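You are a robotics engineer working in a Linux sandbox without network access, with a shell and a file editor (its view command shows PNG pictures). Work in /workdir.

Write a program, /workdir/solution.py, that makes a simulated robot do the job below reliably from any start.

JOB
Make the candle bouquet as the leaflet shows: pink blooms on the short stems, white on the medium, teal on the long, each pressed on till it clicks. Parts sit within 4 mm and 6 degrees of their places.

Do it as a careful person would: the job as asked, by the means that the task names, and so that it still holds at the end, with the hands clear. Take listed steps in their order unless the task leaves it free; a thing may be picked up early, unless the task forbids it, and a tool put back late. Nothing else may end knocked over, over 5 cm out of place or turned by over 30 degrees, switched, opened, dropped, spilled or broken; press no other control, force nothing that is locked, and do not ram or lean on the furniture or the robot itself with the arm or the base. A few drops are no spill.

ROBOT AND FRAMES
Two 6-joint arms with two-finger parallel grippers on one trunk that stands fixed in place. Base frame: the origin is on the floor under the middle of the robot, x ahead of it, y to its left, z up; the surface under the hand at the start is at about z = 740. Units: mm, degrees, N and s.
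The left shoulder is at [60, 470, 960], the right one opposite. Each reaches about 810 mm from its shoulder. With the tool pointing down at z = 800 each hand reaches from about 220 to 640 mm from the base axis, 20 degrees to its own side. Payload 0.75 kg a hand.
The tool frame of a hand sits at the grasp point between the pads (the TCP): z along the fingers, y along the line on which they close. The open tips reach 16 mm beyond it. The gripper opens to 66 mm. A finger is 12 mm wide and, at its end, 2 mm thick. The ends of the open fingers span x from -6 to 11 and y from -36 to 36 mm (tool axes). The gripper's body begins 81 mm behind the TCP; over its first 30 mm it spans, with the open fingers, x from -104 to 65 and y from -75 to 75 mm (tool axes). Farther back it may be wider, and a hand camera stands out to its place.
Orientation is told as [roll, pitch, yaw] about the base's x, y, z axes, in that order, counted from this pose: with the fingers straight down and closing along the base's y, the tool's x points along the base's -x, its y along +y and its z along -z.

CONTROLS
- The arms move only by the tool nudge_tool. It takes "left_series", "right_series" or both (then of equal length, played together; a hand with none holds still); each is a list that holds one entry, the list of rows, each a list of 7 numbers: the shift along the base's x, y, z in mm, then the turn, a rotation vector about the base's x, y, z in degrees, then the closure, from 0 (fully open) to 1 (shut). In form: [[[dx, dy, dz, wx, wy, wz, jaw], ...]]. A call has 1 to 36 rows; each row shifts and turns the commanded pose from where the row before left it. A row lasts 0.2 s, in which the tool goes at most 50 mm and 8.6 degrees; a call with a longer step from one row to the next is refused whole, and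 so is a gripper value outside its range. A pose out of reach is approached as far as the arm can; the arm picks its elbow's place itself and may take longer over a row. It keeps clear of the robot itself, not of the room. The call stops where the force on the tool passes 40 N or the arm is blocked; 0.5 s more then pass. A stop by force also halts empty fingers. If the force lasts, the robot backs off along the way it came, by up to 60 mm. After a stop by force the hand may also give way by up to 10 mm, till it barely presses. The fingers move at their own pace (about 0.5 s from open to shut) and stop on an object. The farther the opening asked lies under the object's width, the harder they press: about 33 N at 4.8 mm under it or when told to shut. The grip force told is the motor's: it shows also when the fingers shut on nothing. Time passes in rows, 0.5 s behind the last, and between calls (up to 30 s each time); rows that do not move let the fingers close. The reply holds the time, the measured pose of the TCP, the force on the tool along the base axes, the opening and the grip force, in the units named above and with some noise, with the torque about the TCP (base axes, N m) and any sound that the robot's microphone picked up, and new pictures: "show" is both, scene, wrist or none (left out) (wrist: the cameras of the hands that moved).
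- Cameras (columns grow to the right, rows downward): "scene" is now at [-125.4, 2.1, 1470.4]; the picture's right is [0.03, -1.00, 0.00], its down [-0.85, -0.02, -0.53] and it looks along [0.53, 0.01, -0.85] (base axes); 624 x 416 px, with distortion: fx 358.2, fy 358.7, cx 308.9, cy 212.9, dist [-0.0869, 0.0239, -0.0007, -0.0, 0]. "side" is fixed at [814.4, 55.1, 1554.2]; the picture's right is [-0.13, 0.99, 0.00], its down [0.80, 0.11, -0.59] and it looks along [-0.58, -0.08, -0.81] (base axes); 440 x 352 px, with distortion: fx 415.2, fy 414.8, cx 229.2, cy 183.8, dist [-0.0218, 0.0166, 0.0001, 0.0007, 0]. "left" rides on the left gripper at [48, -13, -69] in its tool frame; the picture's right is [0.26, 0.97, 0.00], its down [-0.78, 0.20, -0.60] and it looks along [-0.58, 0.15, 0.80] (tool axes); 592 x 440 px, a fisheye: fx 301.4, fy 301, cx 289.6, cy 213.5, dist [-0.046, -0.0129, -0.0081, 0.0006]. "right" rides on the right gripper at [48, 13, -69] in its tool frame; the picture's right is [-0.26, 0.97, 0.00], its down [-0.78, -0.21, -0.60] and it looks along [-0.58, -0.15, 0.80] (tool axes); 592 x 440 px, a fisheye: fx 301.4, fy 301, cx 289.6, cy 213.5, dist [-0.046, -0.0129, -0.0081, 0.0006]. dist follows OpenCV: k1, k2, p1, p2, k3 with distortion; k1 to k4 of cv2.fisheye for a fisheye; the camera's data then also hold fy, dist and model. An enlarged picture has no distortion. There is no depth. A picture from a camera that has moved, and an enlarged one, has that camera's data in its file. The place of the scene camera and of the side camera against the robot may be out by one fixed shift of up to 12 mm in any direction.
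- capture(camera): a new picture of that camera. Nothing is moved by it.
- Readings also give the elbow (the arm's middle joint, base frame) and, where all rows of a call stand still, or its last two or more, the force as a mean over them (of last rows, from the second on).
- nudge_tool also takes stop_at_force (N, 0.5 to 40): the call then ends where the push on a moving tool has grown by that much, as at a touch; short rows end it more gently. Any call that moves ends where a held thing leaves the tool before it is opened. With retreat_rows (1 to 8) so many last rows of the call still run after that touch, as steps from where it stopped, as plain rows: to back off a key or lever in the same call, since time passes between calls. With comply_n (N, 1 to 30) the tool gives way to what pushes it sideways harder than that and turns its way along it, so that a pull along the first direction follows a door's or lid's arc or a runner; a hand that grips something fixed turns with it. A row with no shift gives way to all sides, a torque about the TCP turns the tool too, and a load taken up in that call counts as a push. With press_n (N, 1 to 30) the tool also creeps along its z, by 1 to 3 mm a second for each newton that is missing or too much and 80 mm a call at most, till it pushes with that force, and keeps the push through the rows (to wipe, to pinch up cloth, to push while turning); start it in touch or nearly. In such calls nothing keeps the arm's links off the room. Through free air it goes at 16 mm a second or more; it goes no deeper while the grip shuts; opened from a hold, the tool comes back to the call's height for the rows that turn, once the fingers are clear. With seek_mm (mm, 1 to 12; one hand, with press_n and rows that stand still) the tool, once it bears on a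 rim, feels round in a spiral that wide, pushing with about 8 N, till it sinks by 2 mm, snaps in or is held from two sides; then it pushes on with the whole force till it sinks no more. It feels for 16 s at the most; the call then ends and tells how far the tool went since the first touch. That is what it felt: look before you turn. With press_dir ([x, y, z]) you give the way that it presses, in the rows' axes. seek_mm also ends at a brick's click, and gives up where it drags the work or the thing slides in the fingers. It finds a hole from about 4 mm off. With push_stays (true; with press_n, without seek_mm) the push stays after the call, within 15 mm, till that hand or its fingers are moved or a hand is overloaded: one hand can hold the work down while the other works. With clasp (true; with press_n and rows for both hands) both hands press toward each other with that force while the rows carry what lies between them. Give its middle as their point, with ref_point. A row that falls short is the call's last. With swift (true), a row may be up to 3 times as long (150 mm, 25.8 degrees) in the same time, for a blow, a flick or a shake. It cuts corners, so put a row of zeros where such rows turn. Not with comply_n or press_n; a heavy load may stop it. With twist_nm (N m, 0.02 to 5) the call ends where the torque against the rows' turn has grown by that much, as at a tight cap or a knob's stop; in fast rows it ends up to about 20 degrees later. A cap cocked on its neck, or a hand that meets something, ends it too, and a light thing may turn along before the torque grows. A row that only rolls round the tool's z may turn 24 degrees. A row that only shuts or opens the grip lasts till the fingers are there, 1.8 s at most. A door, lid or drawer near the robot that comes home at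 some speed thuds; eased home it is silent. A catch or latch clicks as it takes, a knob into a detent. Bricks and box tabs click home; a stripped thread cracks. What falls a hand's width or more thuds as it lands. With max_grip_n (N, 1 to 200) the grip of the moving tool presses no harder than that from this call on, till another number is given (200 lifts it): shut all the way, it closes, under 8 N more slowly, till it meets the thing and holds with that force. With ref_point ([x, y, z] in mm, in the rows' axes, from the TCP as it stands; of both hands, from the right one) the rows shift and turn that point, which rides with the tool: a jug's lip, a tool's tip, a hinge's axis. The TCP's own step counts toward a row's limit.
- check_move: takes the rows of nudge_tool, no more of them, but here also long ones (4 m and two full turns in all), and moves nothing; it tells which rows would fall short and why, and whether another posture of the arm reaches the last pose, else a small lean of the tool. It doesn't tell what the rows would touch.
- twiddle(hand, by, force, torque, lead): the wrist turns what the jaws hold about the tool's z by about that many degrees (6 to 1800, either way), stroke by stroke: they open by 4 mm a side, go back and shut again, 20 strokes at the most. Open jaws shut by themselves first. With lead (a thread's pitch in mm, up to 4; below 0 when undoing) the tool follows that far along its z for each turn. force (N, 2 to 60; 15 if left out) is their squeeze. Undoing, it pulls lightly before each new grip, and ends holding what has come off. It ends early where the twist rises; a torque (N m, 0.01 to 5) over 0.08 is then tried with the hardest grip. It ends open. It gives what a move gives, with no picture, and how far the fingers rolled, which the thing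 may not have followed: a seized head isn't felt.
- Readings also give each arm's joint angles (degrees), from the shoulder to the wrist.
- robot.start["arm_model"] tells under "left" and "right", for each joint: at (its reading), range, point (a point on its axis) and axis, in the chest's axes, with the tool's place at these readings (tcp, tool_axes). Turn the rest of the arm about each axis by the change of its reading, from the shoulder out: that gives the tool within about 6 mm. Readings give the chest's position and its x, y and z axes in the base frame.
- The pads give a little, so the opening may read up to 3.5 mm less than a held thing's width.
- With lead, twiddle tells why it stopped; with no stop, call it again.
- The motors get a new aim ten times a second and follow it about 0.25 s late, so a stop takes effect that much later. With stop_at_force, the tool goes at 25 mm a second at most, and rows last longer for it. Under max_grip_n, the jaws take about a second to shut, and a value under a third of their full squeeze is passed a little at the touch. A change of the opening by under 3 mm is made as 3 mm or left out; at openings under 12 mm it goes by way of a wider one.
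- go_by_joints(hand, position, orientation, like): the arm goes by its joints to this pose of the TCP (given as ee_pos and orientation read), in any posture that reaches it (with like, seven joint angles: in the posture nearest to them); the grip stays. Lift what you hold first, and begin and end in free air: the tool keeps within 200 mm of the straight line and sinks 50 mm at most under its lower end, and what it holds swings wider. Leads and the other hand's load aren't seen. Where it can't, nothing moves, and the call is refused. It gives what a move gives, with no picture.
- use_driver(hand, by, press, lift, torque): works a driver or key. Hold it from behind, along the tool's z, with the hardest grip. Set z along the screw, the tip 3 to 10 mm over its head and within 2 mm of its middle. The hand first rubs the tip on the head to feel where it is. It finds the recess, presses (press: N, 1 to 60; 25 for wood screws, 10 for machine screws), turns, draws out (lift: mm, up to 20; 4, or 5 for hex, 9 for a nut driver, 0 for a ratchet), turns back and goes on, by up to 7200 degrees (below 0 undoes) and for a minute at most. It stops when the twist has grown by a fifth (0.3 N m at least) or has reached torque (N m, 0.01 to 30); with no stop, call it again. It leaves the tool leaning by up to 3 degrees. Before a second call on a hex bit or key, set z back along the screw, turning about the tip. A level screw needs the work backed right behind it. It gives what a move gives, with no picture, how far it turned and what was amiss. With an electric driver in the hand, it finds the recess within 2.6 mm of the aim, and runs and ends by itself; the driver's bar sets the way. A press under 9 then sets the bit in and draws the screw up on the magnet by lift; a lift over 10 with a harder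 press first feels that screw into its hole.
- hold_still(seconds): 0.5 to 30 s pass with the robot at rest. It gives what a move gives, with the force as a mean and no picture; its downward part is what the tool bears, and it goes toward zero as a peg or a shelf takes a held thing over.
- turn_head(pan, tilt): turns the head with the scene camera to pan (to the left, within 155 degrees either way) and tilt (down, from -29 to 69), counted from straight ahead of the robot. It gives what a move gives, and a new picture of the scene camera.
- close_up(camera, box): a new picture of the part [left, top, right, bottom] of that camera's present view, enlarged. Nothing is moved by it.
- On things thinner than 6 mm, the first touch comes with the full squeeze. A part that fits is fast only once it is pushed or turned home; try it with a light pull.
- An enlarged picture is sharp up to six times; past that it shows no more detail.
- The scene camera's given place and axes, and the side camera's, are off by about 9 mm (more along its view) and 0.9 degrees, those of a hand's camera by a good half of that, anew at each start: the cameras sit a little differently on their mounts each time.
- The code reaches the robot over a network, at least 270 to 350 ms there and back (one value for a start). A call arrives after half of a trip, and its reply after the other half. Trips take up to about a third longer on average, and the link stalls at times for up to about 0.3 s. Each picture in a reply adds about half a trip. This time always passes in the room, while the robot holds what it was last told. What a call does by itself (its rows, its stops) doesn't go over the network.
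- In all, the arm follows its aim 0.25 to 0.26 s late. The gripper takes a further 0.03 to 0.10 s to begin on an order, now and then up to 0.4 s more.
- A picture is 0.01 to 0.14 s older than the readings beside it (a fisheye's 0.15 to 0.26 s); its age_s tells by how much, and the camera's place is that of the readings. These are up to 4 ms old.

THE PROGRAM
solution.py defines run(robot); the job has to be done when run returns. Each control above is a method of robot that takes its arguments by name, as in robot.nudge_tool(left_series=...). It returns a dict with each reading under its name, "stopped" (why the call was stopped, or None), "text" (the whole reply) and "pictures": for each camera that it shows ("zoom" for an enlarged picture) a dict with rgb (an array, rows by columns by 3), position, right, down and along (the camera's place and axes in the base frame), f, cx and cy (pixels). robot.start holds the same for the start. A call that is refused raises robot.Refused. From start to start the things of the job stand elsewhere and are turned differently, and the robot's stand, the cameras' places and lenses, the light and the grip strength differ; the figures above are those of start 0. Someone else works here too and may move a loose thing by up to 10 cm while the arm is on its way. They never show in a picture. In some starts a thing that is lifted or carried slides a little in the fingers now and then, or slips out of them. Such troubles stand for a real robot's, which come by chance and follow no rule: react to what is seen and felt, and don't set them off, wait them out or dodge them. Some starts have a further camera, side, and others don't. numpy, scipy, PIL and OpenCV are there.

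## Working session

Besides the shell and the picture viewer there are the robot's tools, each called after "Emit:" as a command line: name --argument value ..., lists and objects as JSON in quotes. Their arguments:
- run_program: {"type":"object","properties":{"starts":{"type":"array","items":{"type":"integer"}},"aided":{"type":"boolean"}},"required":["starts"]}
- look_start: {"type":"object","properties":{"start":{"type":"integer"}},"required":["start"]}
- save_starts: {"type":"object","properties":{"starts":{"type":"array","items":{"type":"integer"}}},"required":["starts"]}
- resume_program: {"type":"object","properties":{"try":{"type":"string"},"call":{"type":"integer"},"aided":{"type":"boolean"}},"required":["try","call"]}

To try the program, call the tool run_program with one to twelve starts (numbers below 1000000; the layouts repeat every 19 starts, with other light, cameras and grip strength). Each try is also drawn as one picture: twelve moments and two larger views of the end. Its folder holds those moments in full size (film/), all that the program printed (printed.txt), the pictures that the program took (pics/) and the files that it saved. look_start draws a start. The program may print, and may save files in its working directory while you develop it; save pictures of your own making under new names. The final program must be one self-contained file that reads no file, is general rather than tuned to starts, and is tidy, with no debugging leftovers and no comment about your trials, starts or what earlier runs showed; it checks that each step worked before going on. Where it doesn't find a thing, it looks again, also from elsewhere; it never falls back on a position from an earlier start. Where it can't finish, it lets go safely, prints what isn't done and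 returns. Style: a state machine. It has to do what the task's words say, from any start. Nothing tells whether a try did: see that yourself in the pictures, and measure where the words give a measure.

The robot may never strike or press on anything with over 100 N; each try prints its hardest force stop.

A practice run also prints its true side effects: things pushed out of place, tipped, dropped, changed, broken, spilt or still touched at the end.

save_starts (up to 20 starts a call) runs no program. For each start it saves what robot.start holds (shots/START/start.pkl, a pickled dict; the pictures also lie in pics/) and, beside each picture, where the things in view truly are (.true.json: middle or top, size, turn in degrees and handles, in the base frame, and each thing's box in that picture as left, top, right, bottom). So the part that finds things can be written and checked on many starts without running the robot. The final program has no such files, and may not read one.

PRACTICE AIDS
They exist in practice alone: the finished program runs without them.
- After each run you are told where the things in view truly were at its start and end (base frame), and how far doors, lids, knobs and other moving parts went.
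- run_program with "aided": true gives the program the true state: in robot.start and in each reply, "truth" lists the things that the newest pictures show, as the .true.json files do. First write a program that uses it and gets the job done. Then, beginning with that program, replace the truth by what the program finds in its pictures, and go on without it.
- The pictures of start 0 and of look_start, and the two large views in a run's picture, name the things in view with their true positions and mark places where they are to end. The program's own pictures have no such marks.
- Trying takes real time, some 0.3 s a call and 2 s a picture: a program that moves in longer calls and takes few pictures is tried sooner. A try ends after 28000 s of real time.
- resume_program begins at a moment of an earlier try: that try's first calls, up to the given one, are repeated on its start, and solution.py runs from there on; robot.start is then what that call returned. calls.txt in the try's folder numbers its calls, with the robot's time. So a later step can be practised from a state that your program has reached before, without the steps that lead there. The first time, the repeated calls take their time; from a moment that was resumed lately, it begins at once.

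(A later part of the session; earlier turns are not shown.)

```bash
cd /workdir && cat src/h_job.py
```

```text
# ---------------------------------------------------------------- the job

PARK = {hand: inverse(hand, Pose([300, 400 * SIDE[hand], 1050], attitude(-20 * SIDE[hand], 0))) for hand in HANDS}
PRESS_FORCES = np.arange(4.0, 45.0, 3.0)
HARDEST_PRESS = 34.0
MOST_TROUBLES, MOST_SETBACKS = 24, 9


class State(enum.Enum):
    PREPARE = enum.auto()
    SURVEY = enum.auto()
    SEARCH = enum.auto()
    PLAN = enum.auto()
    FETCH = enum.auto()
    PLANT = enum.auto()
    CROWN = enum.auto()
    SET_DOWN = enum.auto()
    PUT_BACK = enum.auto()
    INSPECT = enum.auto()
    RECOVER = enum.auto()
    GIVE_UP = enum.auto()
    DONE = enum.auto()


class Job:
    """The state machine: each state is the method of its name and returns the next state."""

    def __init__(self, robot):
        self.robot, self.head, self.table = robot, Head(robot), Table()
        self.hands = {name: Hand(robot, name) for name in HANDS}
        self.steps, self.move, self.origin, self.grasp = leaflet_steps(DIAGONALS[0]), None, None, None
        self.prepared, self.troubles = False, 0
        self.setbacks, self.attempt, self.posts = 0, None, []
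        self.mishaps = (Trouble, robot.Refused, ValueError)  # a fit to a useless picture ends in ValueError

    def run(self):
        state = State.PREPARE
        while state is not State.DONE:
            try:
                note("==", state.name)  # DBG
                state = getattr(self, state.name.lower())()
            except self.mishaps as trouble:
                print("Trouble:", trouble)
                self.troubles, self.setbacks = self.troubles + 1, self.setbacks + 1
                state = State.RECOVER if self.troubles < MOST_TROUBLES and self.setbacks < MOST_SETBACKS else State.GIVE_UP

    # ---- getting about

    def travel(self, hand, q):
        hand.leave()
        other = self.hands[OTHER[hand.name]]
        solids = self.table.solids() + arm_solids(other.name, other.pose)
        for stop in plan_route(hand.name, hand.q, q, hand.spheres(), solids):
            hand.swing(stop)

    def travel_to(self, hand, tool):
        goal = hand.reading_for(tool)
        self.travel(hand, inverse(hand.name, goal if reaches(hand.name, goal) else tool))

    def park(self):
        for hand in sorted(self.hands.values(), key=lambda hand: hand.part is not None):
            if np.abs(hand.q - PARK[hand.name]).max() > 4:
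                self.travel(hand, PARK[hand.name])

    def carrier(self):
        return next((hand for hand in self.hands.values() if hand.part), None)

    def check_hold(self, hand):
        if not hand.holds():
            raise Trouble(f"the {hand.part} part has left the {hand.name} hand")

    def let_go(self, hand, visit, stations):
        """Opens the fingers and leaves along these stations of the visit."""
        shift = hand.tool.p - visit.tool(2).p
        hand.grip(visit.approach.opening)
        hand.part, hand.exits = None, [Pose(visit.tool(station).p + shift, hand.pose.R) for station in stations[::-1]]
        hand.leave()

    def step_done(self):
        self.table.put(self.move.part, self.move.hole)
        self.setbacks, self.attempt, self.posts, self.table.failed = 0, None, [], []
        return State.SURVEY

    # ---- looking

    def prepare(self):
        """Sets the cameras right: the head's by the planter's level top, the hands' by their fingers, and all to one another."""
        self.park()
        self.head.face(tilt=HEAD_TILT + 5 * np.sin(2 * self.setbacks))
        seen = self.find_planter_again()
        self.head.correct(seen, standing(seen))
        self.table.planter, self.table.rack = standing(seen), None
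        self.head.optics.balance(self.head.view, self.table.planter(PLAIN_TOP))
        self.look_over_table()
        shift = np.mean([self.align(hand) for hand in self.hands.values()], axis=0)
        self.head.correct(Pose(), Pose(shift))
        self.table.planter, self.table.rack, self.table.loose = self.table.planter.shifted(shift), None, {}
        self.prepared, self.setbacks, self.posts = True, 0, []
        return State.SURVEY

    def align(self, hand):
        """Sets a hand's camera right, and gives how far it sees the planter from where the head does."""
        planter = self.table.planter
        hand.grip(0.0)
        hand.empty_width = hand.width
        note("empty", hand.width)  # DBG
        hand.grip(FULL_OPENING)
        self.take_post(hand, planter.p[None], self.table.solids(), [], margin=55.0)
        hand.calibrate()
        view = hand.zoom(around(planter.p, 120, -60, 10))
        seen = fit_planter(view, planter, self.table.free_holes(), 60, 3.0)
        if seen is None or not hand.calibrated:
            raise Trouble(f"the {hand.name} hand's camera doesn't show its fingers and the planter clearly")
        hand.optics.balance(view, seen(PLAIN_TOP))
        offset = (hand.level_by(seen).p - planter.p) * [1, 1, 0]
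        note("offset", hand.name, seen.p - planter.p, offset, rotvec(hand.trim), hand.optics.gains)  # DBG
        self.park()
        return offset

    def take_post(self, hand, targets, solids, other_eyes, margin=30.0):
        """Brings a hand's camera to where it sees the targets; after a setback, to another place than before."""
        tried = [eye for name, eye in self.posts[-4:] if name == hand.name and self.setbacks]
        post = plan_watch(hand.name, solids, targets, other_eyes, tried, margin)
        if post is None:
            raise Trouble(f"the {hand.name} hand finds no place to look from")
        self.posts.append((hand.name, post(-CAMERA_DISTANCE * CAMERA_AXIS[hand.name])))
        self.travel_to(hand, post)

    def find_planter_again(self):
        """The planter as the head sees it: where it was before, else wherever it stands now."""
        table = self.table
        for search in (False, True):
            guess = find_planter(self.head.panorama()) if search else table.planter
            seen = guess and fit_planter(self.head.zoom(around(guess.p, 100, -60, 10)), guess, table.free_holes(), 14, 1.0)
            if seen:
                turn = azimuth_of(seen.R[:, 0]) - azimuth_of((table.planter or seen).R[:, 0])
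                return seen @ Pose(R=rot([0, 0, wrap(turn, 90) - turn]))
        raise Trouble("the planter isn't seen")

    def look_over_table(self):
        table, view = self.table, self.head.panorama()
        table.leaflet = find_leaflet(view) or table.leaflet
        table.rack = table.rack or find_rack(view)
        if table.rack is None:
            raise Trouble("the rack of stems isn't seen")
        table.note_blooms(view)
        survey_truth(self)  # DBG

    def find_stray_stems(self):
        """A stem that is out of the hand and unaccounted for may stand in the rack or in its hole."""
        table = self.table

        def stands(kind, foot):
            lacking = table.spare(kind) - any(hand.part == kind for hand in self.hands.values())
            return lacking > 0 and stem_stands(self.head.zoom(around(foot, 30, 30, STEM_LENGTH[kind])), kind, foot)

        for kind, holes in self.steps[::2]:
            for hole in holes:
                if hole not in table.planted and stands(kind, table.stem_foot(hole)):
                    table.put(kind, hole)
        for slot, kind in enumerate(RACK_ORDER):
            if slot not in table.racked and stands(kind, table.slot(slot)):
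                table.racked[slot] = kind

    def survey(self):
        self.park()
        self.table.planter = standing(self.find_planter_again())
        self.look_over_table()
        self.find_stray_stems()
        return State.PLAN

    def search(self):
        """Looks with the hands at the part of the table that the bouquet hides from the head."""
        table, known = self.table, len(self.table.loose)
        behind = table.planter.p + 110 * unit((table.planter.p - self.head.eye) * [1, 1, 0]) + (DISC_HEIGHT - PLANTER_HEIGHT) * UP
        for hand in sorted(self.hands.values(), key=lambda hand: np.linalg.norm(behind - SHOULDER[hand.name]))[::(-1) ** self.setbacks]:
            hand.grip(FULL_OPENING)
            self.take_post(hand, behind[None], table.solids(), [], margin=45.0)
            table.note_blooms(hand.look())
            self.park()
            table.note_blooms(self.head.panorama())
            if len(table.loose) > known:
                return State.PLAN
        raise Trouble("a part that is needed isn't seen anywhere")

    def inspect(self):
        """Looks whether each bloom that the head can see still sits on its stem."""
        table = self.table
        view = self.head.zoom(around(table.planter.p, 80, 40, 140))
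        for hole in sorted(table.crowned):
            seat, colour = table.seat(hole), BLOOM_FOR[table.planted[hole]]
            likeness = bloom_likeness(view, colour, seat + shifts_across(view, seat, 7, 1.0)).max()
            note("inspect", hole, colour, likeness)  # DBG
            if likeness < 0.1 and not table.hides(seat + DISC_HEIGHT * UP, self.head.eye, 8.0, ("hole", hole)):
                table.crowned.remove(hole)
                raise Trouble(f"a {colour} bloom isn't on its stem")
        print("The bouquet is finished.")
        return State.DONE

    # ---- choosing

    def plan(self):
        table, eye = self.table, self.head.eye
        if self.carrier():
            return self.plan_again()
        if not table.planted:
            self.steps = min(map(leaflet_steps, DIAGONALS), key=lambda steps: plan_cost(plan_steps(table, steps, eye)))
        plan = plan_steps(table, self.steps, eye)
        if not plan:
            return State.INSPECT
        part, move, _ = plan[0]
        if not table.sources(part):
            return State.SEARCH
        self.move = self.needed_shift(plan) or move
        if self.move is None:
            raise Trouble(f"no way is found to bring a {part} part to its place")
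        note("move", self.move.part, self.move.hand, self.move.source, self.move.hole, self.move.pick.tilt, self.move.pick.azimuth, self.move.place.azimuth, self.move.cost)  # DBG
        self.attempt = self.move.pick
        return State.FETCH

    def needed_shift(self, plan):
        """A move that gets a bloom out now from where it would be hard to reach when its turn comes."""
        for part, move, table in plan:
            cost = move.cost if move else NO_WAY
            if part not in STEM_LENGTH and cost > 7:
                for source in [move.source] if move else table.sources(part):
                    shift = plan_shift(self.table, source)
                    if shift and shift.cost + 2 < cost:
                        return shift
        return None

    def plan_again(self):
        """Goes on with the part in the hand; it is put back if it can't get to its place or keeps failing to."""
        move = self.move
        place = move.place if move.hole is None else plan_placing(self.table, move, self.head.eye)
        if place is None or self.setbacks % 4 == 0:
            return State.PUT_BACK
        move.place = place
        return self.placing_state()

    def placing_state(self):
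        self.attempt = self.move.place
        return State.PLANT if self.move.part in STEM_LENGTH else State.SET_DOWN if self.move.hole is None else State.CROWN

    # ---- handling

    def fetch(self):
        move, hand = self.move, self.hands[self.move.hand]
        part, visit, stem = move.part, move.pick, move.part in STEM_LENGTH
        hand.grip(visit.approach.first_opening)
        self.travel_to(hand, visit.tool(0))
        seen = spot_racked_stem(hand, self.table, move.source[1]) if stem else see_bloom(hand, part, visit.approach.foot, 36)
        if seen is None or (not stem and np.linalg.norm((seen.p - visit.approach.foot)[:2]) > 27 + 10 * self.setbacks):
            raise Trouble(f"the {part} part isn't where it was seen")
        for station, enough in ((0, 15.0), (1, 0.0), (2, 2.0), (2, 2.0), (2, 2.5), (2, 4.0)):
            seen = hand.level_by(seen)
            goal = hand.eased(visit.tool(station, seen.p), visit.azimuth, self.table.solids(move.source))
            note("station", station, "seen", seen.p, "planned", visit.approach.foot, "miss", goal.minus(hand.tool), "trim", rotvec(hand.trim))  # DBG
            there = np.linalg.norm(goal.p - hand.tool.p) < enough
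            if station == 2 and there:
                break
            if station == 0 and (there or not reaches(hand.name, hand.reading_for(goal))):
                continue
            if station > 0:
                hand.grip(visit.approach.opening)
                hand.exits = (hand.exits + [hand.pose])[:2]
            hand.go(goal, within=(6.0, 2.5, 1.5)[station], stride=6.0 if station == 2 else 16.0)
            if stem:
                seen = see_stem(hand, part, seen, max(RACK_HEIGHT, STEM_LENGTH[part] - 85))
            else:
                seen = see_bloom(hand, part, seen.p, 8 if station else 12)
            if seen is None:
                raise Trouble(f"the {part} part isn't seen ahead of the fingers")
        else:
            raise Trouble(f"the fingers don't come to rest round the {part} part")
        hand.grip(0.0, STEM_SQUEEZE if stem else BLOOM_SQUEEZE)
        held = hand.tool.inv() @ seen
        hand.part, hand.held = part, held.shifted([0, -held([0, 0, grip_height(part)])[1], 0])
        note("width", hand.width)  # DBG
        if not hand.pinches(1.0 if stem else 35.0):
            self.let_go(hand, visit, (1, 0))
            raise Trouble(f"the fingers don't close on the {part} part")
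        self.origin, self.grasp = hand.pose @ hand.held, hand.pose
        self.table.take(move.source)
        hand.exits = [hand.pose.shifted(height * UP) for height in (visit.approach.stations[3, 1], SLOT_DEPTH + 5)]
        if stem and not self.loosen(hand, visit):
            self.table.racked[move.source[1]] = part
            self.let_go(hand, visit, (1, 0))
            raise Trouble(f"the {part} stem sticks in the rack")
        hand.leave()
        self.check_hold(hand)
        return self.placing_state()

    def loosen(self, hand, visit):
        """Whether the held stem comes up in its slot. One that leans toward the hand jams, and is pushed upright first."""
        start = hand.pose
        for lean in (0.0, 0.04, 0.08):
            if lean:
                hand.line(start.shifted(lean * visit.approach.height * heading(visit.azimuth)))
            if hand.tug(16.0):
                return True
            note("jam", lean, hand.pose.minus(start), hand.force)  # DBG
        return False

    def plant(self):
        move, hand = self.move, self.hands[self.move.hand]
        visit, hole = move.place, move.place.approach.foot
        entry, depth = visit.approach.stations[0, 1], -visit.approach.stations[2, 1]

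        def at(height, drift):
            lean = stem_lean(height)
            tool = Pose(R=attitude(visit.azimuth, visit.tilt + lean))
            return hand.bringing(tool, hole + height * UP - drift, rot(-lean * heading(visit.azimuth + 90)) @ UP)

        self.travel_to(hand, at(entry, 0))
        self.check_hold(hand)
        lookout = Lookout(self, hand)
        for height in [h for h in (70.0, 28.0) if h < entry - 15] + [HOVER] * 7:
            if not lookout.measure() and height == HOVER:
                raise Trouble("the held stem isn't seen from two sides")
            miss = hand.load.p + lookout.drift - hole - height * UP
            note("miss", height, miss, angle_between(hand.load.R[:, 2], UP))  # DBG
            if np.linalg.norm(miss[:2]) < 1.3 and abs(miss[2]) < 3 and angle_between(hand.load.R[:, 2], UP) < 1.5:
                break
            hand.exits = [hand.reading_for(at(entry, lookout.drift))]
            hand.go(at(height, lookout.drift), within=2.5 if height > HOVER else 1.0, stride=10.0)
        if np.linalg.norm(miss[:2]) > 2.5:
            raise Trouble("the stem doesn't come to rest over its hole")
        hand.exits.append(hand.pose)
        for height in (-10.0, -depth):
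            for _ in range(3):
                hand.line(hand.reading_for(at(height, lookout.drift)), 3.0)
                miss = hand.load.p + lookout.drift - hole - height * UP
                note("sink", height, miss, hand.force)  # DBG
                if miss[2] < 3:
                    break
            if miss[2] > 5 or (height > -depth and not lookout.sees_entered()):
                raise Trouble("the stem doesn't go into its hole")
        self.let_go(hand, visit, (3, 4))
        height = lookout.standing_height()
        note("standing", height)  # DBG
        if height is None or height > 3:
            raise Trouble("the stem isn't seen standing on the bottom of its hole")
        return self.step_done()

    def crown(self):
        move, table, hand = self.move, self.table, self.hands[self.move.hand]
        visit, kind = move.place, table.planted[move.hole]
        seat_height = STEM_LENGTH[kind] - PEG_LENGTH
        stem = None
        for back in visit.tilt - 30 + np.array([0, 18, -18]):
            self.travel_to(hand, visit.tool(0, visit.approach.foot - back * heading(visit.azimuth)))
            self.check_hold(hand)
            stem = spot_planted_stem(hand, kind, Pose(table.stem_foot(move.hole)))
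            if stem:
                break
        if not see_held_bloom(hand):
            raise Trouble("the bloom isn't seen well between the fingers")
        hand.exits = [hand.pose]
        for gap, enough in ((26, 0.0), (14, 1.2), (14, 1.2), (14, 1.2), (14, 1.5), (14, 2.0), (14, 2.5)):
            if stem is None:
                raise Trouble("the stem's top isn't seen")
            stem = hand.level_by(stem)
            goal = hand.bringing(visit.tool(1), stem([0, 0, seat_height]) + (PEG_LENGTH + gap) * UP)
            miss = goal.minus(hand.tool)
            note("miss", gap, miss, "trim", rotvec(hand.trim))  # DBG
            if np.linalg.norm(miss[:2]) < enough and abs(miss[2]) < 3 and np.linalg.norm(miss[3:]) < 2:
                break
            hand.go(goal, within=1.2, stride=10.0)
            stem = see_stem(hand, kind, stem, seat_height - 45)
        else:
            raise Trouble("the bloom doesn't come to rest over its stem")
        hand.exits.append(hand.pose)
        seat = stem([0, 0, seat_height])
        aim = hand.reading_for(hand.bringing(visit.tool(1), seat))
        hand_truth(self, hand, "above")  # DBG
        self.press(hand, aim)
        self.let_go(hand, visit, (3, 4))
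        seen = see_bloom(hand, move.part, seat, 10)
        note("seated", seen and seen.p - seat)  # DBG
        if seen is None:
            raise Trouble("the bloom isn't seen on its stem")
        return self.step_done()

    def press(self, hand, aim):
        """Presses the held bloom home, harder and harder, till it clicks. Too high or too low, it has missed the peg."""
        hand.sounds = ""
        hand.line(aim.shifted(2 * UP), 3.0)
        note("engaged", hand.pose.minus(aim), hand.force)  # DBG
        for force in PRESS_FORCES:
            height = hand.pose.p[2] - aim.p[2]
            missed = not -7 < height < (9 if force < 8 else 6)
            if hand.heard_click() or missed or np.linalg.norm(hand.force) > HARDEST_PRESS:
                break
            hand.push(aim, force)
            note("press", force, hand.pose.minus(aim), hand.force, hand.sounds)  # DBG
        hand.relax()
        if not hand.heard_click():
            raise Trouble("the bloom doesn't click home")

    def set_down(self):
        hand, visit = self.hands[self.move.hand], self.move.place
        self.travel_to(hand, visit.tool(0))
        self.check_hold(hand)
        hand.exits = [hand.pose]
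        hand.go(hand.bringing(visit.tool(1), visit.approach.foot * [1, 1, 0] + (self.origin.p[2] + 14) * UP))
        self.lower_onto_table(hand)
        self.let_go(hand, visit, (3, 4))
        return State.SURVEY

    def lower_onto_table(self, hand):
        """Goes down in small steps till the hand no longer follows."""
        lag, start = 0.0, hand.pose
        for _ in range(16):
            goal = Pose([*start.p[:2], hand.pose.p[2] - 3], start.R)
            hand.line(goal)
            lag = 0.6 * lag + max(hand.pose.p[2] - goal.p[2], 0)
            note("lower", hand.pose.p, lag, hand.force)  # DBG
            if lag > 4.5:
                break

    def put_back(self):
        """Returns the part in the hand to where it was taken from; the next survey tells whether it stands there."""
        hand, visit = self.carrier(), self.move.pick
        stem = hand.part in STEM_LENGTH
        if not stem:
            see_held_bloom(hand)
        home, lift = self.origin @ hand.held.inv(), visit.approach.stations[3, 1] * UP
        if not (reaches(hand.name, home) and reaches(hand.name, home.shifted(lift))):
            home = self.grasp.shifted(max(self.origin.p[2] - self.grasp(hand.held.p)[2], 0) * UP)
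        self.travel(hand, inverse(hand.name, home.shifted(lift)))
        hand.exits = [hand.pose]
        for height in SLOT_DEPTH + np.array([10, 3, -3, -14]) if stem else (10, 1):
            hand.settle(home.shifted(height * UP), 1.0, 3.0)
            note("back", height, hand.pose.minus(home.shifted(height * UP)), hand.force, hand.width)  # DBG
        self.let_go(hand, visit, (1, 0))
        return State.SURVEY

    # ---- trouble

    def recover(self):
        """Backs out, takes note of a part that is lost, and makes the way that failed less likely to be chosen again."""
        for hand in self.hands.values():
            hand.play([np.zeros(6)])
            if hand.part and not hand.holds():
                hand.part = None
            hand.leave()
        if self.attempt:
            self.table.failed.append((self.move.hand, self.attempt))
            self.attempt = None
        return State.SURVEY if self.prepared else State.PREPARE

    def give_up(self):
        for action in (self.recover, self.put_back, self.put_back, self.park):
            try:
                if action != self.put_back or self.carrier():
                    action()
            except self.mishaps as trouble:
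                print("Trouble:", trouble)
        left = [part for part, holes in self.steps for hole in holes if not self.table.has(part, hole)]
        print("Not done:", ", ".join(part + (" stem" if part in STEM_LENGTH else " bloom") for part in left) or "the last check")
        return State.DONE


class Lookout:
    """Watches a held stem over the planter with the other hand's camera and the head's, each judged against the planter."""

    def __init__(self, job, holder):
        self.job, self.holder, self.watcher = job, holder, job.hands[OTHER[holder.name]]
        self.table, self.hole, self.kind = job.table, job.move.place.approach.foot, holder.part
        self.drift, self.found, self.planters = np.zeros(3), False, {}
        self.shown = min(STEM_GRIP[self.kind] - 16, 75)
        visit = job.move.place
        solids = self.table.solids() + [solid for station in (0, 2, 4) for solid in arm_solids(holder.name, visit.tool(station))]
        self.watcher.grip(FULL_OPENING)
        job.take_post(self.watcher, self.hole + np.outer([8, 20, 35, 50], UP), solids, [job.head.eye])

    def views(self, low, high):
        """Pictures of the planter and of the room between two heights over the hole, all in the table's frame."""
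        planter, views = self.table.planter, []
        points = np.vstack([around(planter.p, 85, -45, 0), around(self.hole, 25, low, high)])
        for camera, reach, tilt in ((self.job.head, 8, 0.3), (self.watcher, 45, 3.0)):
            known = self.planters.get(camera)
            view = camera.zoom(points if known is None else (known @ planter.inv())(points))
            seen = fit_planter(view, known or planter, self.table.free_holes(), 0 if known else reach, 0.3 if known else tilt)
            if seen is None:
                raise Trouble("the planter isn't where it was seen")
            self.planters[camera] = seen
            views.append(view.within(seen @ planter.inv()))
        return views

    def fit(self, views, held, shifts, spread):
        """The stem's fit near this place in the hand; None unless both cameras show it, as one alone leaves its distance open."""
        guess = (self.holder.tool @ held).shifted(self.drift)
        guess, _ = best_shift(views, stem_outlines(STEM_LENGTH[self.kind], high=42, spacing=3.0), [guess], shifts, gap=2.5)
        fit = fit_stem(views, self.kind, guess, spread, 0, self.shown, [4, 3, 2, 1.5, 1, 1])
        return fit if fit.share > 0.35 and np.trace(fit.covariance[:2, :2]) < 0.5 else None

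    def search(self, views):
        """Finds the stem, which may have slid down or swung between the fingers."""
        fits = {}
        for swing in (0, -9, 9, -18, 18, -28, 28):
            held = Pose(R=rot([0, swing, 0])) @ self.holder.held
            fit = self.fit(views, held, shift_grid(34, 2.0, np.arange(-32, 21, 4)), [6, 6, 6, 4, 4, 1])
            if fit:
                fits[fit] = held
                if fit.share > 0.8:
                    break
        if not fits:
            return None
        fit = best_of(list(fits))
        self.holder.held = fits[fit]
        return fit

    def measure(self):
        """Whether the stem is seen. Then drift leads from the holder's idea of its place to the table's frame."""
        holder = self.holder
        height = holder.load.p[2] + self.drift[2] - self.hole[2]
        views = self.views(height - (10 if self.found else 25), height + 75)
        fit = self.found and self.fit(views, holder.held, shift_grid(6, 1.0, (-4, -2, 0, 2, 4)), [3, 3, 3, 1.5, 1.5, 1])
        fit = fit or self.search(views)
        self.found = fit is not None
        if self.found:
            holder.retrim(turn_onto(holder.load.R[:, 2], fit.pose.R[:, 2]))
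            self.drift = fit.pose.p - holder.load.p
            note("drift", self.drift, "share", fit.share, "trim", rotvec(holder.trim))  # DBG
            stem_truth(self.job, self.kind, fit.pose)  # DBG
        return self.found

    def sees_entered(self):
        """Whether the held stem's shaft runs down into the hole."""
        guess = self.holder.load.shifted(self.drift)
        sunk = self.hole[2] - guess.p[2]
        fit = fit_stem(self.views(0, 60), self.kind, guess, [2, 2, 0.5, 2, 2, 1], sunk + 2, self.shown)
        return fit.share > 0.3 and np.linalg.norm(fit.pose([0, 0, sunk])[:2] - self.hole[:2]) < 2.2

    def standing_height(self):
        """How far the stem that was let go stands above the bottom of its hole; None if it isn't there."""
        length, guess = STEM_LENGTH[self.kind], Pose(self.hole - HOLE_DEPTH * UP)
        views = self.views(0, length)
        found, _ = best_shift(views, stem_outlines(length, length - 30), [guess], shift_grid(4, 1.0, np.arange(-2, 32)), gap=1.5)
        fit = fit_stem(views, self.kind, found, [2, 2, 2, 1.5, 1.5, 1], HOLE_DEPTH + 2)
        return fit.pose.p[2] - guess.p[2] if fit.share > 0.3 else None


def standing(planter):
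    """The planter's pose put level on the table."""
    return Pose([*planter.p[:2], TABLE_Z + PLANTER_HEIGHT], rot([0, 0, azimuth_of(planter.R[:, 0])]))


def run(robot):
    Job(robot).run()
```

```bash
cd /workdir && cat src/a_head.py src/b_arm.py src/c_vision.py
```

```text
"""Builds the candle bouquet: stems into the planter, blooms onto the stems, in the leaflet's order."""
import copy
import enum
import itertools

import cv2
import numpy as np
from scipy.ndimage import map_coordinates
from scipy.spatial.transform import Rotation

# ---------------------------------------------------------------- small geometry (mm, degrees)

UP = np.array([0.0, 0.0, 1.0])
TOOL_DOWN = np.diag([-1.0, 1.0, -1.0])


def rot(vector):
    return cv2.Rodrigues(np.radians(np.asarray(vector, float)))[0]


def rotvec(matrix):
    return np.degrees(Rotation.from_matrix(matrix).as_rotvec())


def unit(v):
    return v / np.maximum(np.linalg.norm(v, axis=-1, keepdims=True), 1e-9)


def wrap(angle, period=360.0):
    return (angle + period / 2) % period - period / 2


def heading(azimuth):
    angle = np.radians(azimuth)
    return np.stack([np.cos(angle), np.sin(angle), 0 * angle], axis=-1)


def azimuth_of(v):
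    return np.degrees(np.arctan2(v[1], v[0]))


def angle_between(a, b):
    return np.degrees(np.arccos(np.clip(unit(a) @ unit(b), -1, 1)))


def turn_onto(a, b):
    """The smallest rotation that takes direction a to direction b."""
    return rot(unit(np.cross(a, b)) * angle_between(a, b))


def attitude(azimuth, tilt):
    """Tool axes with level jaws and the fingers leaning by tilt from straight down toward azimuth."""
    azimuth, tilt = np.broadcast_arrays(azimuth, np.radians(tilt))
    fingers = np.sin(tilt)[..., None] * heading(azimuth) - np.cos(tilt)[..., None] * UP
    jaws = heading(azimuth + 90.0)
    return np.stack([np.cross(jaws, fingers), jaws, fingers], axis=-1)


class Pose:
    """A rigid placement: a @ b chains placements, a(points) maps points."""

    def __init__(self, p=(0, 0, 0), R=np.eye(3)):
        self.p, self.R = np.array(p, float), np.array(R, float)

    def __matmul__(self, other):
        return Pose(self(other.p), self.R @ other.R)

    def __call__(self, points):
        return np.asarray(points, float) @ self.R.T + self.p

    def inv(self):
        return Pose(-self.p @ self.R, self.R.T)

    def shifted(self, d):
        return Pose(self.p + d, self.R)

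    def nudged(self, x):
        """Shifted by x[:3] and turned about its own origin by x[3:], along the outer axes."""
        return Pose(self.p + x[:3], rot(x[3:6]) @ self.R)

    def turned(self, R):
        return Pose(self.p, R @ self.R)

    def minus(self, other):
        return np.r_[self.p - other.p, rotvec(self.R @ other.R.T)]


class Trouble(Exception):
    """A step didn't work; it may be tried again."""


# ---------------------------------------------------------------- arms

HANDS = ("left", "right")
SIDE = {"left": 1.0, "right": -1.0}
OTHER = {"left": "right", "right": "left"}
SHOULDER = {"left": np.array([60.0, 470.0, 960.0]), "right": np.array([60.0, -470.0, 960.0])}
UPPER_ARM, FOREARM, HAND_LENGTH, ELBOW_OFFSET = 305.85, 300.0, 199.7, 11.23
LONGEST_REACH = 589.0
FLANGE = np.array([[0.0, 0.0, 1.0], [0.0, 1.0, 0.0], [-1.0, 0.0, 0.0]])
JOINT_LOW = np.array([-165.0, -95.0, 15.0, -160.0, 10.0, -165.0])
JOINT_HIGH = np.array([165.0, 68.5, 165.0, 160.0, 117.0, 165.0])
FRICTION_BAND = np.array([0.14, 0.85, 0.38, 0.15, 0.2, 0.15])
STIFFNESS = np.array([1.15, 4.2, 6.4, 0.6, 1.8, 0.6])  # N m per degree
FULL_OPENING = 66.0
STEM_SQUEEZE, BLOOM_SQUEEZE = 20.0, 23.5  # N; wax doesn't bear the full squeeze


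def elbow_of(hand, q):
    waist, lean = np.radians(-SIDE[hand] * q[..., 0]), np.radians(q[..., 1] + ELBOW_OFFSET)
    return SHOULDER[hand] + UPPER_ARM * np.stack([np.cos(waist) * np.sin(lean), np.sin(waist) * np.sin(lean), np.cos(lean)], axis=-1)


def wrist_of(pose):
    return pose.p - HAND_LENGTH * pose.R[..., 2]


def spare_reach(hand, pose):
    return LONGEST_REACH - np.linalg.norm(wrist_of(pose) - SHOULDER[hand], axis=-1)


def forward(hand, q):
    """The tool's pose at joint angles q."""
    s = SIDE[hand]
    forearm = rot([0, 0, -s * q[0]]) @ rot([0, q[1] + q[2] - 90, 0])
    R = forearm @ rot([-s * q[3], 0, 0]) @ rot([0, q[4], 0]) @ rot([-s * q[5], 0, 0]) @ FLANGE
    return Pose(elbow_of(hand, q) + FOREARM * forearm[:, 0] + HAND_LENGTH * R[:, 2], R)


def inverse(hand, pose):
    """Joint angles for one pose or many, with the elbow up and the wrist bent forward; NaN beyond the arm's length."""
    s, w = SIDE[hand], wrist_of(pose) - SHOULDER[hand]
    d = np.linalg.norm(w, axis=-1)
    d = np.where((d > 30) & (d < UPPER_ARM + FOREARM), d, np.nan)
    waist = np.arctan2(w[..., 1], w[..., 0])
    lean = np.arctan2(np.hypot(w[..., 0], w[..., 1]), w[..., 2]) - np.arccos((UPPER_ARM**2 + d * d - FOREARM**2) / (2 * UPPER_ARM * d))
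    bend = np.arccos((d * d - UPPER_ARM**2 - FOREARM**2) / (2 * UPPER_ARM * FOREARM))
    across = np.stack([-np.sin(waist), np.cos(waist), 0 * waist], axis=-1)
    along = np.stack([np.cos(waist) * np.sin(lean + bend), np.sin(waist) * np.sin(lean + bend), np.cos(lean + bend)], axis=-1)
    M = np.stack([along, across, np.cross(along, across)], axis=-2) @ pose.R @ FLANGE.T
    q = np.stack([-s * waist, lean, bend, -s * np.arctan2(M[..., 1, 0], -M[..., 2, 0]),
                  np.arccos(np.clip(M[..., 0, 0], -1, 1)), -s * np.arctan2(M[..., 0, 1], M[..., 0, 2])], axis=-1)
    return np.degrees(q) + [0, -ELBOW_OFFSET, ELBOW_OFFSET, 0, 0, 0]


def reaches(hand, pose):
    q = inverse(hand, pose)
    return np.all((q > JOINT_LOW) & (q < JOINT_HIGH), axis=-1) & (spare_reach(hand, pose) > 0)


class Arm:
    """One arm. Its joints are springs that stick, so commands lead them by a friction band and by the load."""

    def __init__(self, robot, name):
        self.robot, self.name = robot, name
        self.slack, self.opening, self.sounds = np.zeros(6), FULL_OPENING, ""
        self.read(robot.start)

    def band(self, q):
        """The shoulder sticks the more, the farther the arm reaches out."""
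        return FRICTION_BAND * [1, np.linalg.norm((forward(self.name, q).p - SHOULDER[self.name])[:2]) / 560, 1, 1, 1, 1]

    def read(self, reply):
        key = self.name + "_"
        turn = Rotation.from_euler("xyz", reply[key + "orientation"], degrees=True).as_matrix()
        self.pose = Pose(reply[key + "ee_pos"], turn @ TOOL_DOWN)
        told = np.array(reply[key + "joint angles"])[[0, 1, 3, 4, 5, 6]]
        exact = inverse(self.name, self.pose)
        self.q = exact if np.abs(exact - told).max() < 1.0 else told
        self.width = reply[key + "grip_width"]
        self.force = np.array(reply.get(key + "mean force", reply[key + "force"]))
        self.sounds += str(reply.get("heard", ""))
        return reply

    def play(self, rows, **options):
        """A move that is cut short leaves the command at the measured pose."""
        rows = [[float(v) for v in row] + [1 - self.opening / FULL_OPENING] for row in rows]
        try:
            reply = self.read(self.robot.nudge_tool(**{self.name + "_series": [rows]}, **options))
        except self.robot.Refused as refusal:
            raise Trouble(f"the {self.name} arm's move was refused: {refusal}")
        if reply["stopped"] or any("out of reach" in key for key in reply):
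            self.slack = np.zeros(6)
            raise Trouble(f"the {self.name} arm's move ended early: {reply['stopped'] or 'out of reach'}")

    def grip(self, opening, squeeze=STEM_SQUEEZE):
        if opening != self.opening or abs(self.width - opening) > 3:
            self.opening = opening
            self.play([np.zeros(6)] * 2, max_grip_n=squeeze)

    def follow(self, path):
        """Goes through these joint angles, one to a row, and learns from where it ends."""
        if np.isnan(path).any():
            raise Trouble(f"the {self.name} arm doesn't reach")
        q, slack, band = self.q, self.slack, self.band(path[-1])
        command, rows = forward(self.name, q + slack), []
        for previous, waypoint in zip([q, *path], path):
            slack = np.where(np.abs(waypoint - previous) > 0.04 / len(path), band * np.sign(waypoint - previous), slack)
            following = forward(self.name, waypoint + slack)
            rows.append(following.minus(command))
            command = following
        self.play(rows + [np.zeros(6)])
        lead = path[-1] + slack - self.q
        slack = np.where((self.q - q) * np.sign(slack) > 0.15, slack, np.clip(lead, -band, band))
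        self.slack = slack + 0.4 * np.clip(lead - slack, -0.4, 0.4) * (np.abs(path[-1] - q).max() < 12)

    def swing(self, q):
        """Turns all joints evenly to these angles."""
        poses = [forward(self.name, waypoint) for waypoint in np.linspace(self.q, q, 11)]
        count = 10 * max(rows_for(b.minus(a), 25.0, 5.0) for a, b in zip(poses, poses[1:]))
        path = np.linspace(self.q, q, int(count) + 3)[1:]
        for part in np.array_split(path, len(path) // 35 + 1):
            self.follow(part)

    def line(self, goal, stride=16.0):
        """Goes straight to a pose, by stride mm a row."""
        way = goal.minus(self.pose)
        count = int(np.clip(np.ceil(rows_for(way, stride, 3.0)), 2, 35))
        self.follow(np.array([inverse(self.name, self.pose.nudged(way * step / count)) for step in range(1, count + 1)]))

    def settle(self, goal, within, stride=16.0):
        for _ in range(3):
            self.line(goal, stride)
            miss = goal.minus(self.pose)
            if np.linalg.norm(miss[:3] * [1, 1, 0.5]) < within and np.linalg.norm(miss[3:]) < max(within, 1.0):
                break

    def tug(self, height):
        """Whether the hand follows a short pull upward; if it doesn't, the pull is eased off."""
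        goal = self.pose.shifted(height * UP)
        self.line(goal, 6.0)
        follows = goal.p[2] - self.pose.p[2] < 0.6 * height
        if not follows:
            self.play([self.pose.minus(goal) / 3] * 3)
        return follows

    def lean(self, command):
        """Moves the command from where it leads the joints now to these joint angles."""
        self.play([forward(self.name, command).minus(forward(self.name, self.q + self.slack)) / 3] * 3 + [np.zeros(6)] * 2)
        self.slack = command - self.q

    def push(self, aim, force):
        """Bears straight down with about this force, at the place and in the attitude of aim."""
        q = inverse(self.name, Pose([*aim.p[:2], self.pose.p[2]], aim.R))
        pose = forward(self.name, q)
        levers = np.array([forward(self.name, q + 0.01 * e).p[2] - pose.p[2] for e in np.eye(6)]) * np.degrees(0.1)
        sinking = inverse(self.name, pose.shifted(-2 * UP)) - q
        self.lean(q - force * levers / STIFFNESS + 0.8 * self.band(q) * np.clip(sinking / 0.05, -1, 1))

    def relax(self):
        self.lean(self.q)

    def heard_click(self):
        return "snap" in self.sounds or "click" in self.sounds


def rows_for(way, stride, turn):
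    return max(np.linalg.norm(way[:3]) / stride, np.linalg.norm(way[3:]) / turn)

# ---------------------------------------------------------------- pictures and outline fitting


class Optics:
    """What is learnt of a camera: how it sits on its mount, and the gains that take away its colour cast."""

    def __init__(self):
        self.mount, self.gains = Pose(), np.ones(3, np.float32)

    def balance(self, view, white_points):
        pixels = view.project(white_points)
        colours = view.sample(view.rgb, pixels)[view.shows(pixels)]
        colours = colours[(colours / self.gains).max(axis=1) < 250]
        if len(colours) >= 4:
            self.gains = np.clip(self.gains * np.median(colours[:, 1:2] / np.maximum(colours, 1), axis=0), 0.85, 1.15).astype(np.float32)


class View:
    """A picture with its camera. Points are in the frame of that camera's readings."""

    def __init__(self, picture, optics):
        self.picture = picture
        self.cam = Pose(picture["position"], np.array([picture["right"], picture["down"], picture["along"]]).T) @ optics.mount
        self.rgb = cv2.GaussianBlur(np.asarray(picture["rgb"], np.float32) * optics.gains, (0, 0), 0.7)
        self.size = np.array(self.rgb.shape[1::-1])
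        self.focal = np.array([picture["f"], picture.get("fy", picture["f"])])
        self.centre = np.array([picture["cx"], picture["cy"]])
        self.fisheye = picture.get("model") == "fisheye"
        self.dist = np.array(picture.get("dist", np.zeros(5)), float)
        self.hsv, self.tints = cv2.split(cv2.cvtColor(self.rgb, cv2.COLOR_RGB2HSV)), {}

    def within(self, pose):
        """The same picture, with points counted in the frame of that pose."""
        view = copy.copy(self)
        view.cam = pose.inv() @ self.cam
        return view

    def bend(self, v):
        """The lens's stretch at angle v (fisheye) or at radius v."""
        k = self.dist[:4] if self.fisheye else [self.dist[0], self.dist[1], self.dist[4]]
        return 1 + sum(c * v ** (2 * i + 2) for i, c in enumerate(k))

    def project(self, points):
        X = (np.asarray(points, float) - self.cam.p) @ self.cam.R
        r = np.hypot(X[..., 0], X[..., 1]) + 1e-9
        v = np.minimum(np.arctan2(r, X[..., 2]), 1.3) if self.fisheye else np.minimum(r / np.maximum(X[..., 2], 1e-3), 5.0)
        return X[..., :2] * (v * self.bend(v) / r)[..., None] * self.focal + self.centre

    def shows(self, pixels, margin=2):
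        inside = np.all((pixels >= margin) & (pixels < self.size - 1 - margin), axis=-1)
        return inside & (np.linalg.norm(pixels - self.centre, axis=-1) < 0.96 * self.focal[0]) if self.fisheye else inside

    def sample(self, image, pixels):
        where = [pixels[..., 1], pixels[..., 0]]
        if image.ndim == 2:
            return map_coordinates(image, where, order=1, mode="nearest")
        return np.stack([map_coordinates(image[..., c], where, order=1, mode="nearest") for c in range(3)], axis=-1)

    def tint(self, name):
        """How well each pixel matches a colour, from 0 to 1."""
        if name not in self.tints:
            hue, saturation, value = self.hsv
            if name == "any":
                match = np.ones_like(hue)
            elif name == "dark":
                match = ramp(value, 110, 70) * ramp(value * saturation, 35, 22)
            elif name == "white":
                match = ramp(saturation, 0.36, 0.26) * ramp(value, 45, 75)
            else:
                middle, spread, least = HUES[name]
                match = ramp(np.abs(wrap(hue - middle)), spread + 5, spread - 5) * ramp(saturation, 0.75 * least, 1.25 * least)
                match *= ramp(value * saturation, 3, 8)
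            self.tints[name] = match.astype(np.float32)
        return self.tints[name]

    def tint_at(self, name, points):
        pixels = self.project(points)
        return self.sample(self.tint(name), pixels) * self.shows(pixels, 0)


HUES = {"green": (104, 46, 0.12), "teal": (183, 22, 0.35), "pink": (340, 22, 0.25), "yellow": (47, 13, 0.50), "gold": (45, 25, 0.48)}


def ramp(x, zero, one):
    return np.clip((x - zero) / (one - zero), 0, 1)


class Outline:
    """Edge points of a thing in its own frame, each with a direction pointing out of the coloured side."""

    def __init__(self, points, outward, inside, outside=None, step=0):
        self.points, self.outward = np.asarray(points, float), np.broadcast_to(outward, np.shape(points))
        self.inside, self.outside, self.step = inside, outside, step


def straight_edge(a, b, count, outward, eye, *colours, **options):
    points = np.linspace(a, b, count)
    across = unit(np.cross(np.subtract(b, a), points - eye))
    return Outline(points, across * np.sign(across @ np.asarray(outward, float))[:, None], *colours, **options)


def ring(radius, z, count):
    angles = np.arange(count) * 2 * np.pi / count
    radial = np.c_[np.cos(angles), np.sin(angles), np.zeros(count)]
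    return radius * radial + z * UP, radial


def silhouette(profile, eye, colour, spacing=1.5, low=-np.inf, high=np.inf):
    """The outline, seen from eye, of a solid turned about z; profile lists (z, radius) upward."""
    profile = np.asarray(profile, float)
    points, tangents = [], []
    for (z0, r0), (z1, r1) in zip(profile, profile[1:]):
        count = max(1, int(np.hypot(z1 - z0, r1 - r0) / spacing))
        z = z0 + (np.arange(count) + 0.5) / count * (z1 - z0)
        slope = (r1 - r0) / max(z1 - z0, 1e-6)
        r = r0 + slope * (z - z0)
        cosine = (r + slope * (eye[2] - z)) / np.hypot(eye[0], eye[1])
        for side in (-1, 1):
            angle = np.arctan2(eye[1], eye[0]) + side * np.arccos(np.clip(cosine, -1, 1))
            radial = np.c_[np.cos(angle), np.sin(angle), 0 * z]
            points.append((radial * r[:, None] + z[:, None] * UP)[np.abs(cosine) < 1])
            tangents.append((radial * slope + UP)[np.abs(cosine) < 1])
    for z, r in profile:
        rim, radial = ring(r, z, max(16, int(2 * np.pi * r / min(spacing, 1.0))))
        points.append(rim)
        tangents.append(np.cross(UP, radial))
    points, tangents = np.vstack(points), np.vstack(tangents)
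    sight = unit(points - eye)
    across = unit(np.cross(tangents, sight))
    depth = np.linspace(-1, 1, 161) ** 3 * 3 * profile[:, 1].max()

    def blocked(through):
        probe = through[:, None] + sight[:, None] * depth[None, :, None]
        solid = np.interp(probe[..., 2], profile[:, 0], profile[:, 1], left=-1, right=-1)
        return (np.hypot(probe[..., 0], probe[..., 1]) < solid).any(axis=1)

    ahead, behind = blocked(points + 0.06 * across), blocked(points - 0.25 * across)
    behind_near, ahead_far = blocked(points - 0.06 * across), blocked(points + 0.25 * across)
    sign = (behind & ~ahead).astype(float) - (ahead_far & ~behind_near)
    keep = (sign != 0) & (points[:, 2] >= low) & (points[:, 2] <= high)
    return Outline(points[keep], (across * sign[:, None])[keep], colour)


def image_normals(view, pose, outline):
    points = pose(outline.points)
    pixels = view.project(points)
    outward = outline.outward @ pose.R.T
    along = view.project(points + 0.1 * unit(np.cross(outward, points - view.cam.p))) - pixels
    normals = unit(along[:, ::-1] * [1, -1])
    scale = np.sum((view.project(points + 0.1 * outward) - pixels) * normals, axis=1) / 0.1
    return pixels, normals * np.sign(scale)[:, None], np.maximum(np.abs(scale), 1e-3)


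def edge_match(view, outline, inner, outer):
    """How much the colours at these pixels look like the two sides of the outline."""
    match = view.sample(view.tint(outline.inside), inner)
    if outline.outside:
        return match * view.sample(view.tint(outline.outside), outer)
    return match * (1 - view.sample(view.tint(outline.inside), outer))


def find_edges(view, pose, outline, reach):
    """Searches across the outline for its edge, up to reach mm. Gives pixels, normals, px per mm and found flags."""
    pixels, normals, scale = image_normals(view, pose, outline)
    half = float(np.clip(reach * np.median(scale), 2.0, 60.0))
    offsets = np.arange(-half - 1, half + 1.01, 0.5)
    line = pixels[:, None] + offsets[None, :, None] * normals[:, None]
    rgb = view.sample(view.rgb, line)
    change = rgb[:, 2:] - rgb[:, :-2]
    slope = np.linalg.norm(change, axis=-1)
    if outline.step:
        slope = slope * (outline.step * change.sum(axis=-1) > 0)
    gap = (np.maximum(2.2, 0.45 * scale)[:, None] * normals)[:, None]
    match = edge_match(view, outline, line[:, 1:-1] - gap, line[:, 1:-1] + gap)
    peak = (slope[:, 1:-1] >= slope[:, :-2]) & (slope[:, 1:-1] > slope[:, 2:])
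    strength = slope[:, 1:-1] / (np.linalg.norm(rgb[:, 2:-2], axis=-1) + 40)
    score = peak * match[:, 1:-1] * np.minimum(strength, 0.2) ** 0.7 * (strength > 0.012) * (1 - 0.4 * (offsets[2:-2] / half) ** 2)
    best, rows = score.argmax(axis=1) + 1, np.arange(len(pixels))
    a, b, c = slope[rows, best - 1], slope[rows, best], slope[rows, best + 1]
    offset = offsets[best + 1] + 0.25 * np.clip((c - a) / np.maximum(2 * b - a - c, 1e-6), -1, 1)
    edges = pixels + offset[:, None] * normals
    shown = view.shows(pixels, 3)
    return edges, normals, scale, shown & view.shows(edges, 3) & (score.max(axis=1) > 0) & (match[rows, best] > 0.3), shown


class Fit:
    """A thing's pose fitted to its outlines in some pictures, from a guess with a given spread or covariance."""

    def __init__(self, views, outlines_from, guess, spread, reaches):
        self.pose = guess
        self.covariance = np.diag(np.square(spread)) if np.ndim(spread) == 1 else spread
        self.count, self.share = 0, 0.0
        prior = np.linalg.inv(self.covariance)
        for reach in reaches:
            residuals, jacobians, noises, shown_count = [], [], [], 0
            for view in views:
                for outline in outlines_from(self.pose.inv()(view.cam.p)):
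                    if not len(outline.points):
                        continue
                    edges, normals, scale, found, shown = find_edges(view, self.pose, outline, reach)
                    shown_count += shown.sum()
                    points, edges, normals, scale = outline.points[found], edges[found], normals[found], scale[found]

                    def misfit(x):
                        return np.sum((view.project(self.pose.nudged(x)(points)) - edges) * normals, axis=1) / scale

                    residuals.append(misfit(np.zeros(6)))
                    jacobians.append(np.array([(misfit(0.05 * e) - residuals[-1]) / 0.05 for e in np.eye(6)]).T)
                    noises.append(np.hypot(0.35 / scale, 0.06))
            if sum(len(r) for r in residuals) < 6:
                self.count, self.share = 0, 0.0
                return
            r, J, noise = np.concatenate(residuals), np.vstack(jacobians), np.concatenate(noises)
            drift, x = self.pose.minus(guess), np.zeros(6)
            for width in reach * np.array([0.6, 0.4, 0.3, 0.2, 0.15, 0.12, 0.1, 0.1]):
                sigma = np.maximum(noise, width)
                weight = 0.25 / sigma**2 / (1 + ((r + J @ x) / (1.5 * sigma)) ** 2) ** 2
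                information = J.T @ (J * weight[:, None]) + prior
                x = -np.linalg.solve(information, J.T @ (weight * r) + prior @ drift)
            self.pose, self.covariance = self.pose.nudged(x), np.linalg.inv(information)
            self.count = int(np.sum(np.abs(r + J @ x) < 3 * noise))
            self.share = self.count / max(shown_count, 1)


def shift_matches(views, outlines_from, guess, shifts, gap):
    """How well the outlines match the pictures' colours, from 0 to 1, for each shift of the guess; gap is the tolerance in mm."""
    total, count = np.zeros(len(shifts)), 0
    for view in views:
        for outline in outlines_from(guess.inv()(view.cam.p)):
            if outline.step or not len(outline.points):
                continue
            pixels, normals, scale = image_normals(view, guess, outline)
            count += view.shows(pixels).sum()
            pixels, aside = view.project(guess(outline.points)[None] + shifts[:, None]), normals * np.maximum(gap * scale, 2.0)[:, None]
            total += np.sum(edge_match(view, outline, pixels - aside, pixels + aside) * view.shows(pixels), axis=1)
    return total / max(count, 1)


def best_shift(views, outlines_from, guesses, shifts, gap=2.0):
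    """The best matching pose among the shifted guesses, and its match. Of two nearly as good, the smaller shift wins."""
    matches = np.array([shift_matches(views, outlines_from, guess, shifts, gap) for guess in guesses])
    sizes = np.sum(shifts**2, axis=1)
    guess, shift = np.unravel_index(np.argmax(matches - 0.06 * sizes / max(sizes.max(), 1.0)), matches.shape)
    return guesses[guess].shifted(shifts[shift]), matches[guess, shift]


def shift_grid(reach, step, heights=(0,)):
    """Level shifts within a circle, at some heights."""
    grid = np.arange(-(reach // step), reach // step + 1) * step
    shifts = np.stack(np.meshgrid(grid, grid, heights), axis=-1).reshape(-1, 3).astype(float)
    return shifts[np.hypot(shifts[:, 0], shifts[:, 1]) <= reach]


def shifts_across(view, point, reach, step, depths=(0,)):
    """A grid of shifts across the line of sight to a point, at some depths along it."""
    return shift_grid(reach, step, depths) @ turn_onto(view.cam.R[:, 2], point - view.cam.p).dot(view.cam.R).T


def enlarge(robot, camera, view, points, optics, margin=8.0):
    """A close-up of the part of a camera's view that holds these points."""
    pixels = np.clip(view.project(points), 0, view.size - 1)
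    shape = np.ones(2) if view.fisheye else view.size / view.size[0]
    half = shape * np.clip(np.max((np.ptp(pixels, axis=0) / 2 + margin) / shape), view.size[0] / 12, np.min(view.size / shape) / 2)
    middle = np.clip((pixels.min(axis=0) + pixels.max(axis=0)) / 2, half, view.size - half)
    box = np.round(np.r_[middle - half, middle + half]).astype(int)
    return View(robot.close_up(camera=camera, box=box.tolist())["pictures"]["zoom"], optics)


def stitch(views, optics):
    """One picture made of close-ups of the same camera."""
    focal = min(view.focal[0] for view in views)
    low = np.min([-view.centre * focal / view.focal for view in views], axis=0)
    size = (np.max([(view.size - view.centre) * focal / view.focal for view in views], axis=0) - low).astype(int)
    canvas = np.zeros((size[1], size[0], 3), np.uint8)
    for view in views:
        scale = focal / view.focal
        cv2.warpAffine(np.ascontiguousarray(view.picture["rgb"], np.uint8), np.c_[np.diag(scale), -view.centre * scale - low],
                       canvas.shape[1::-1], canvas, cv2.INTER_LINEAR, cv2.BORDER_TRANSPARENT)
    return View(dict(views[0].picture, rgb=canvas, f=focal, fy=focal, cx=-low[0], cy=-low[1]), optics)
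```

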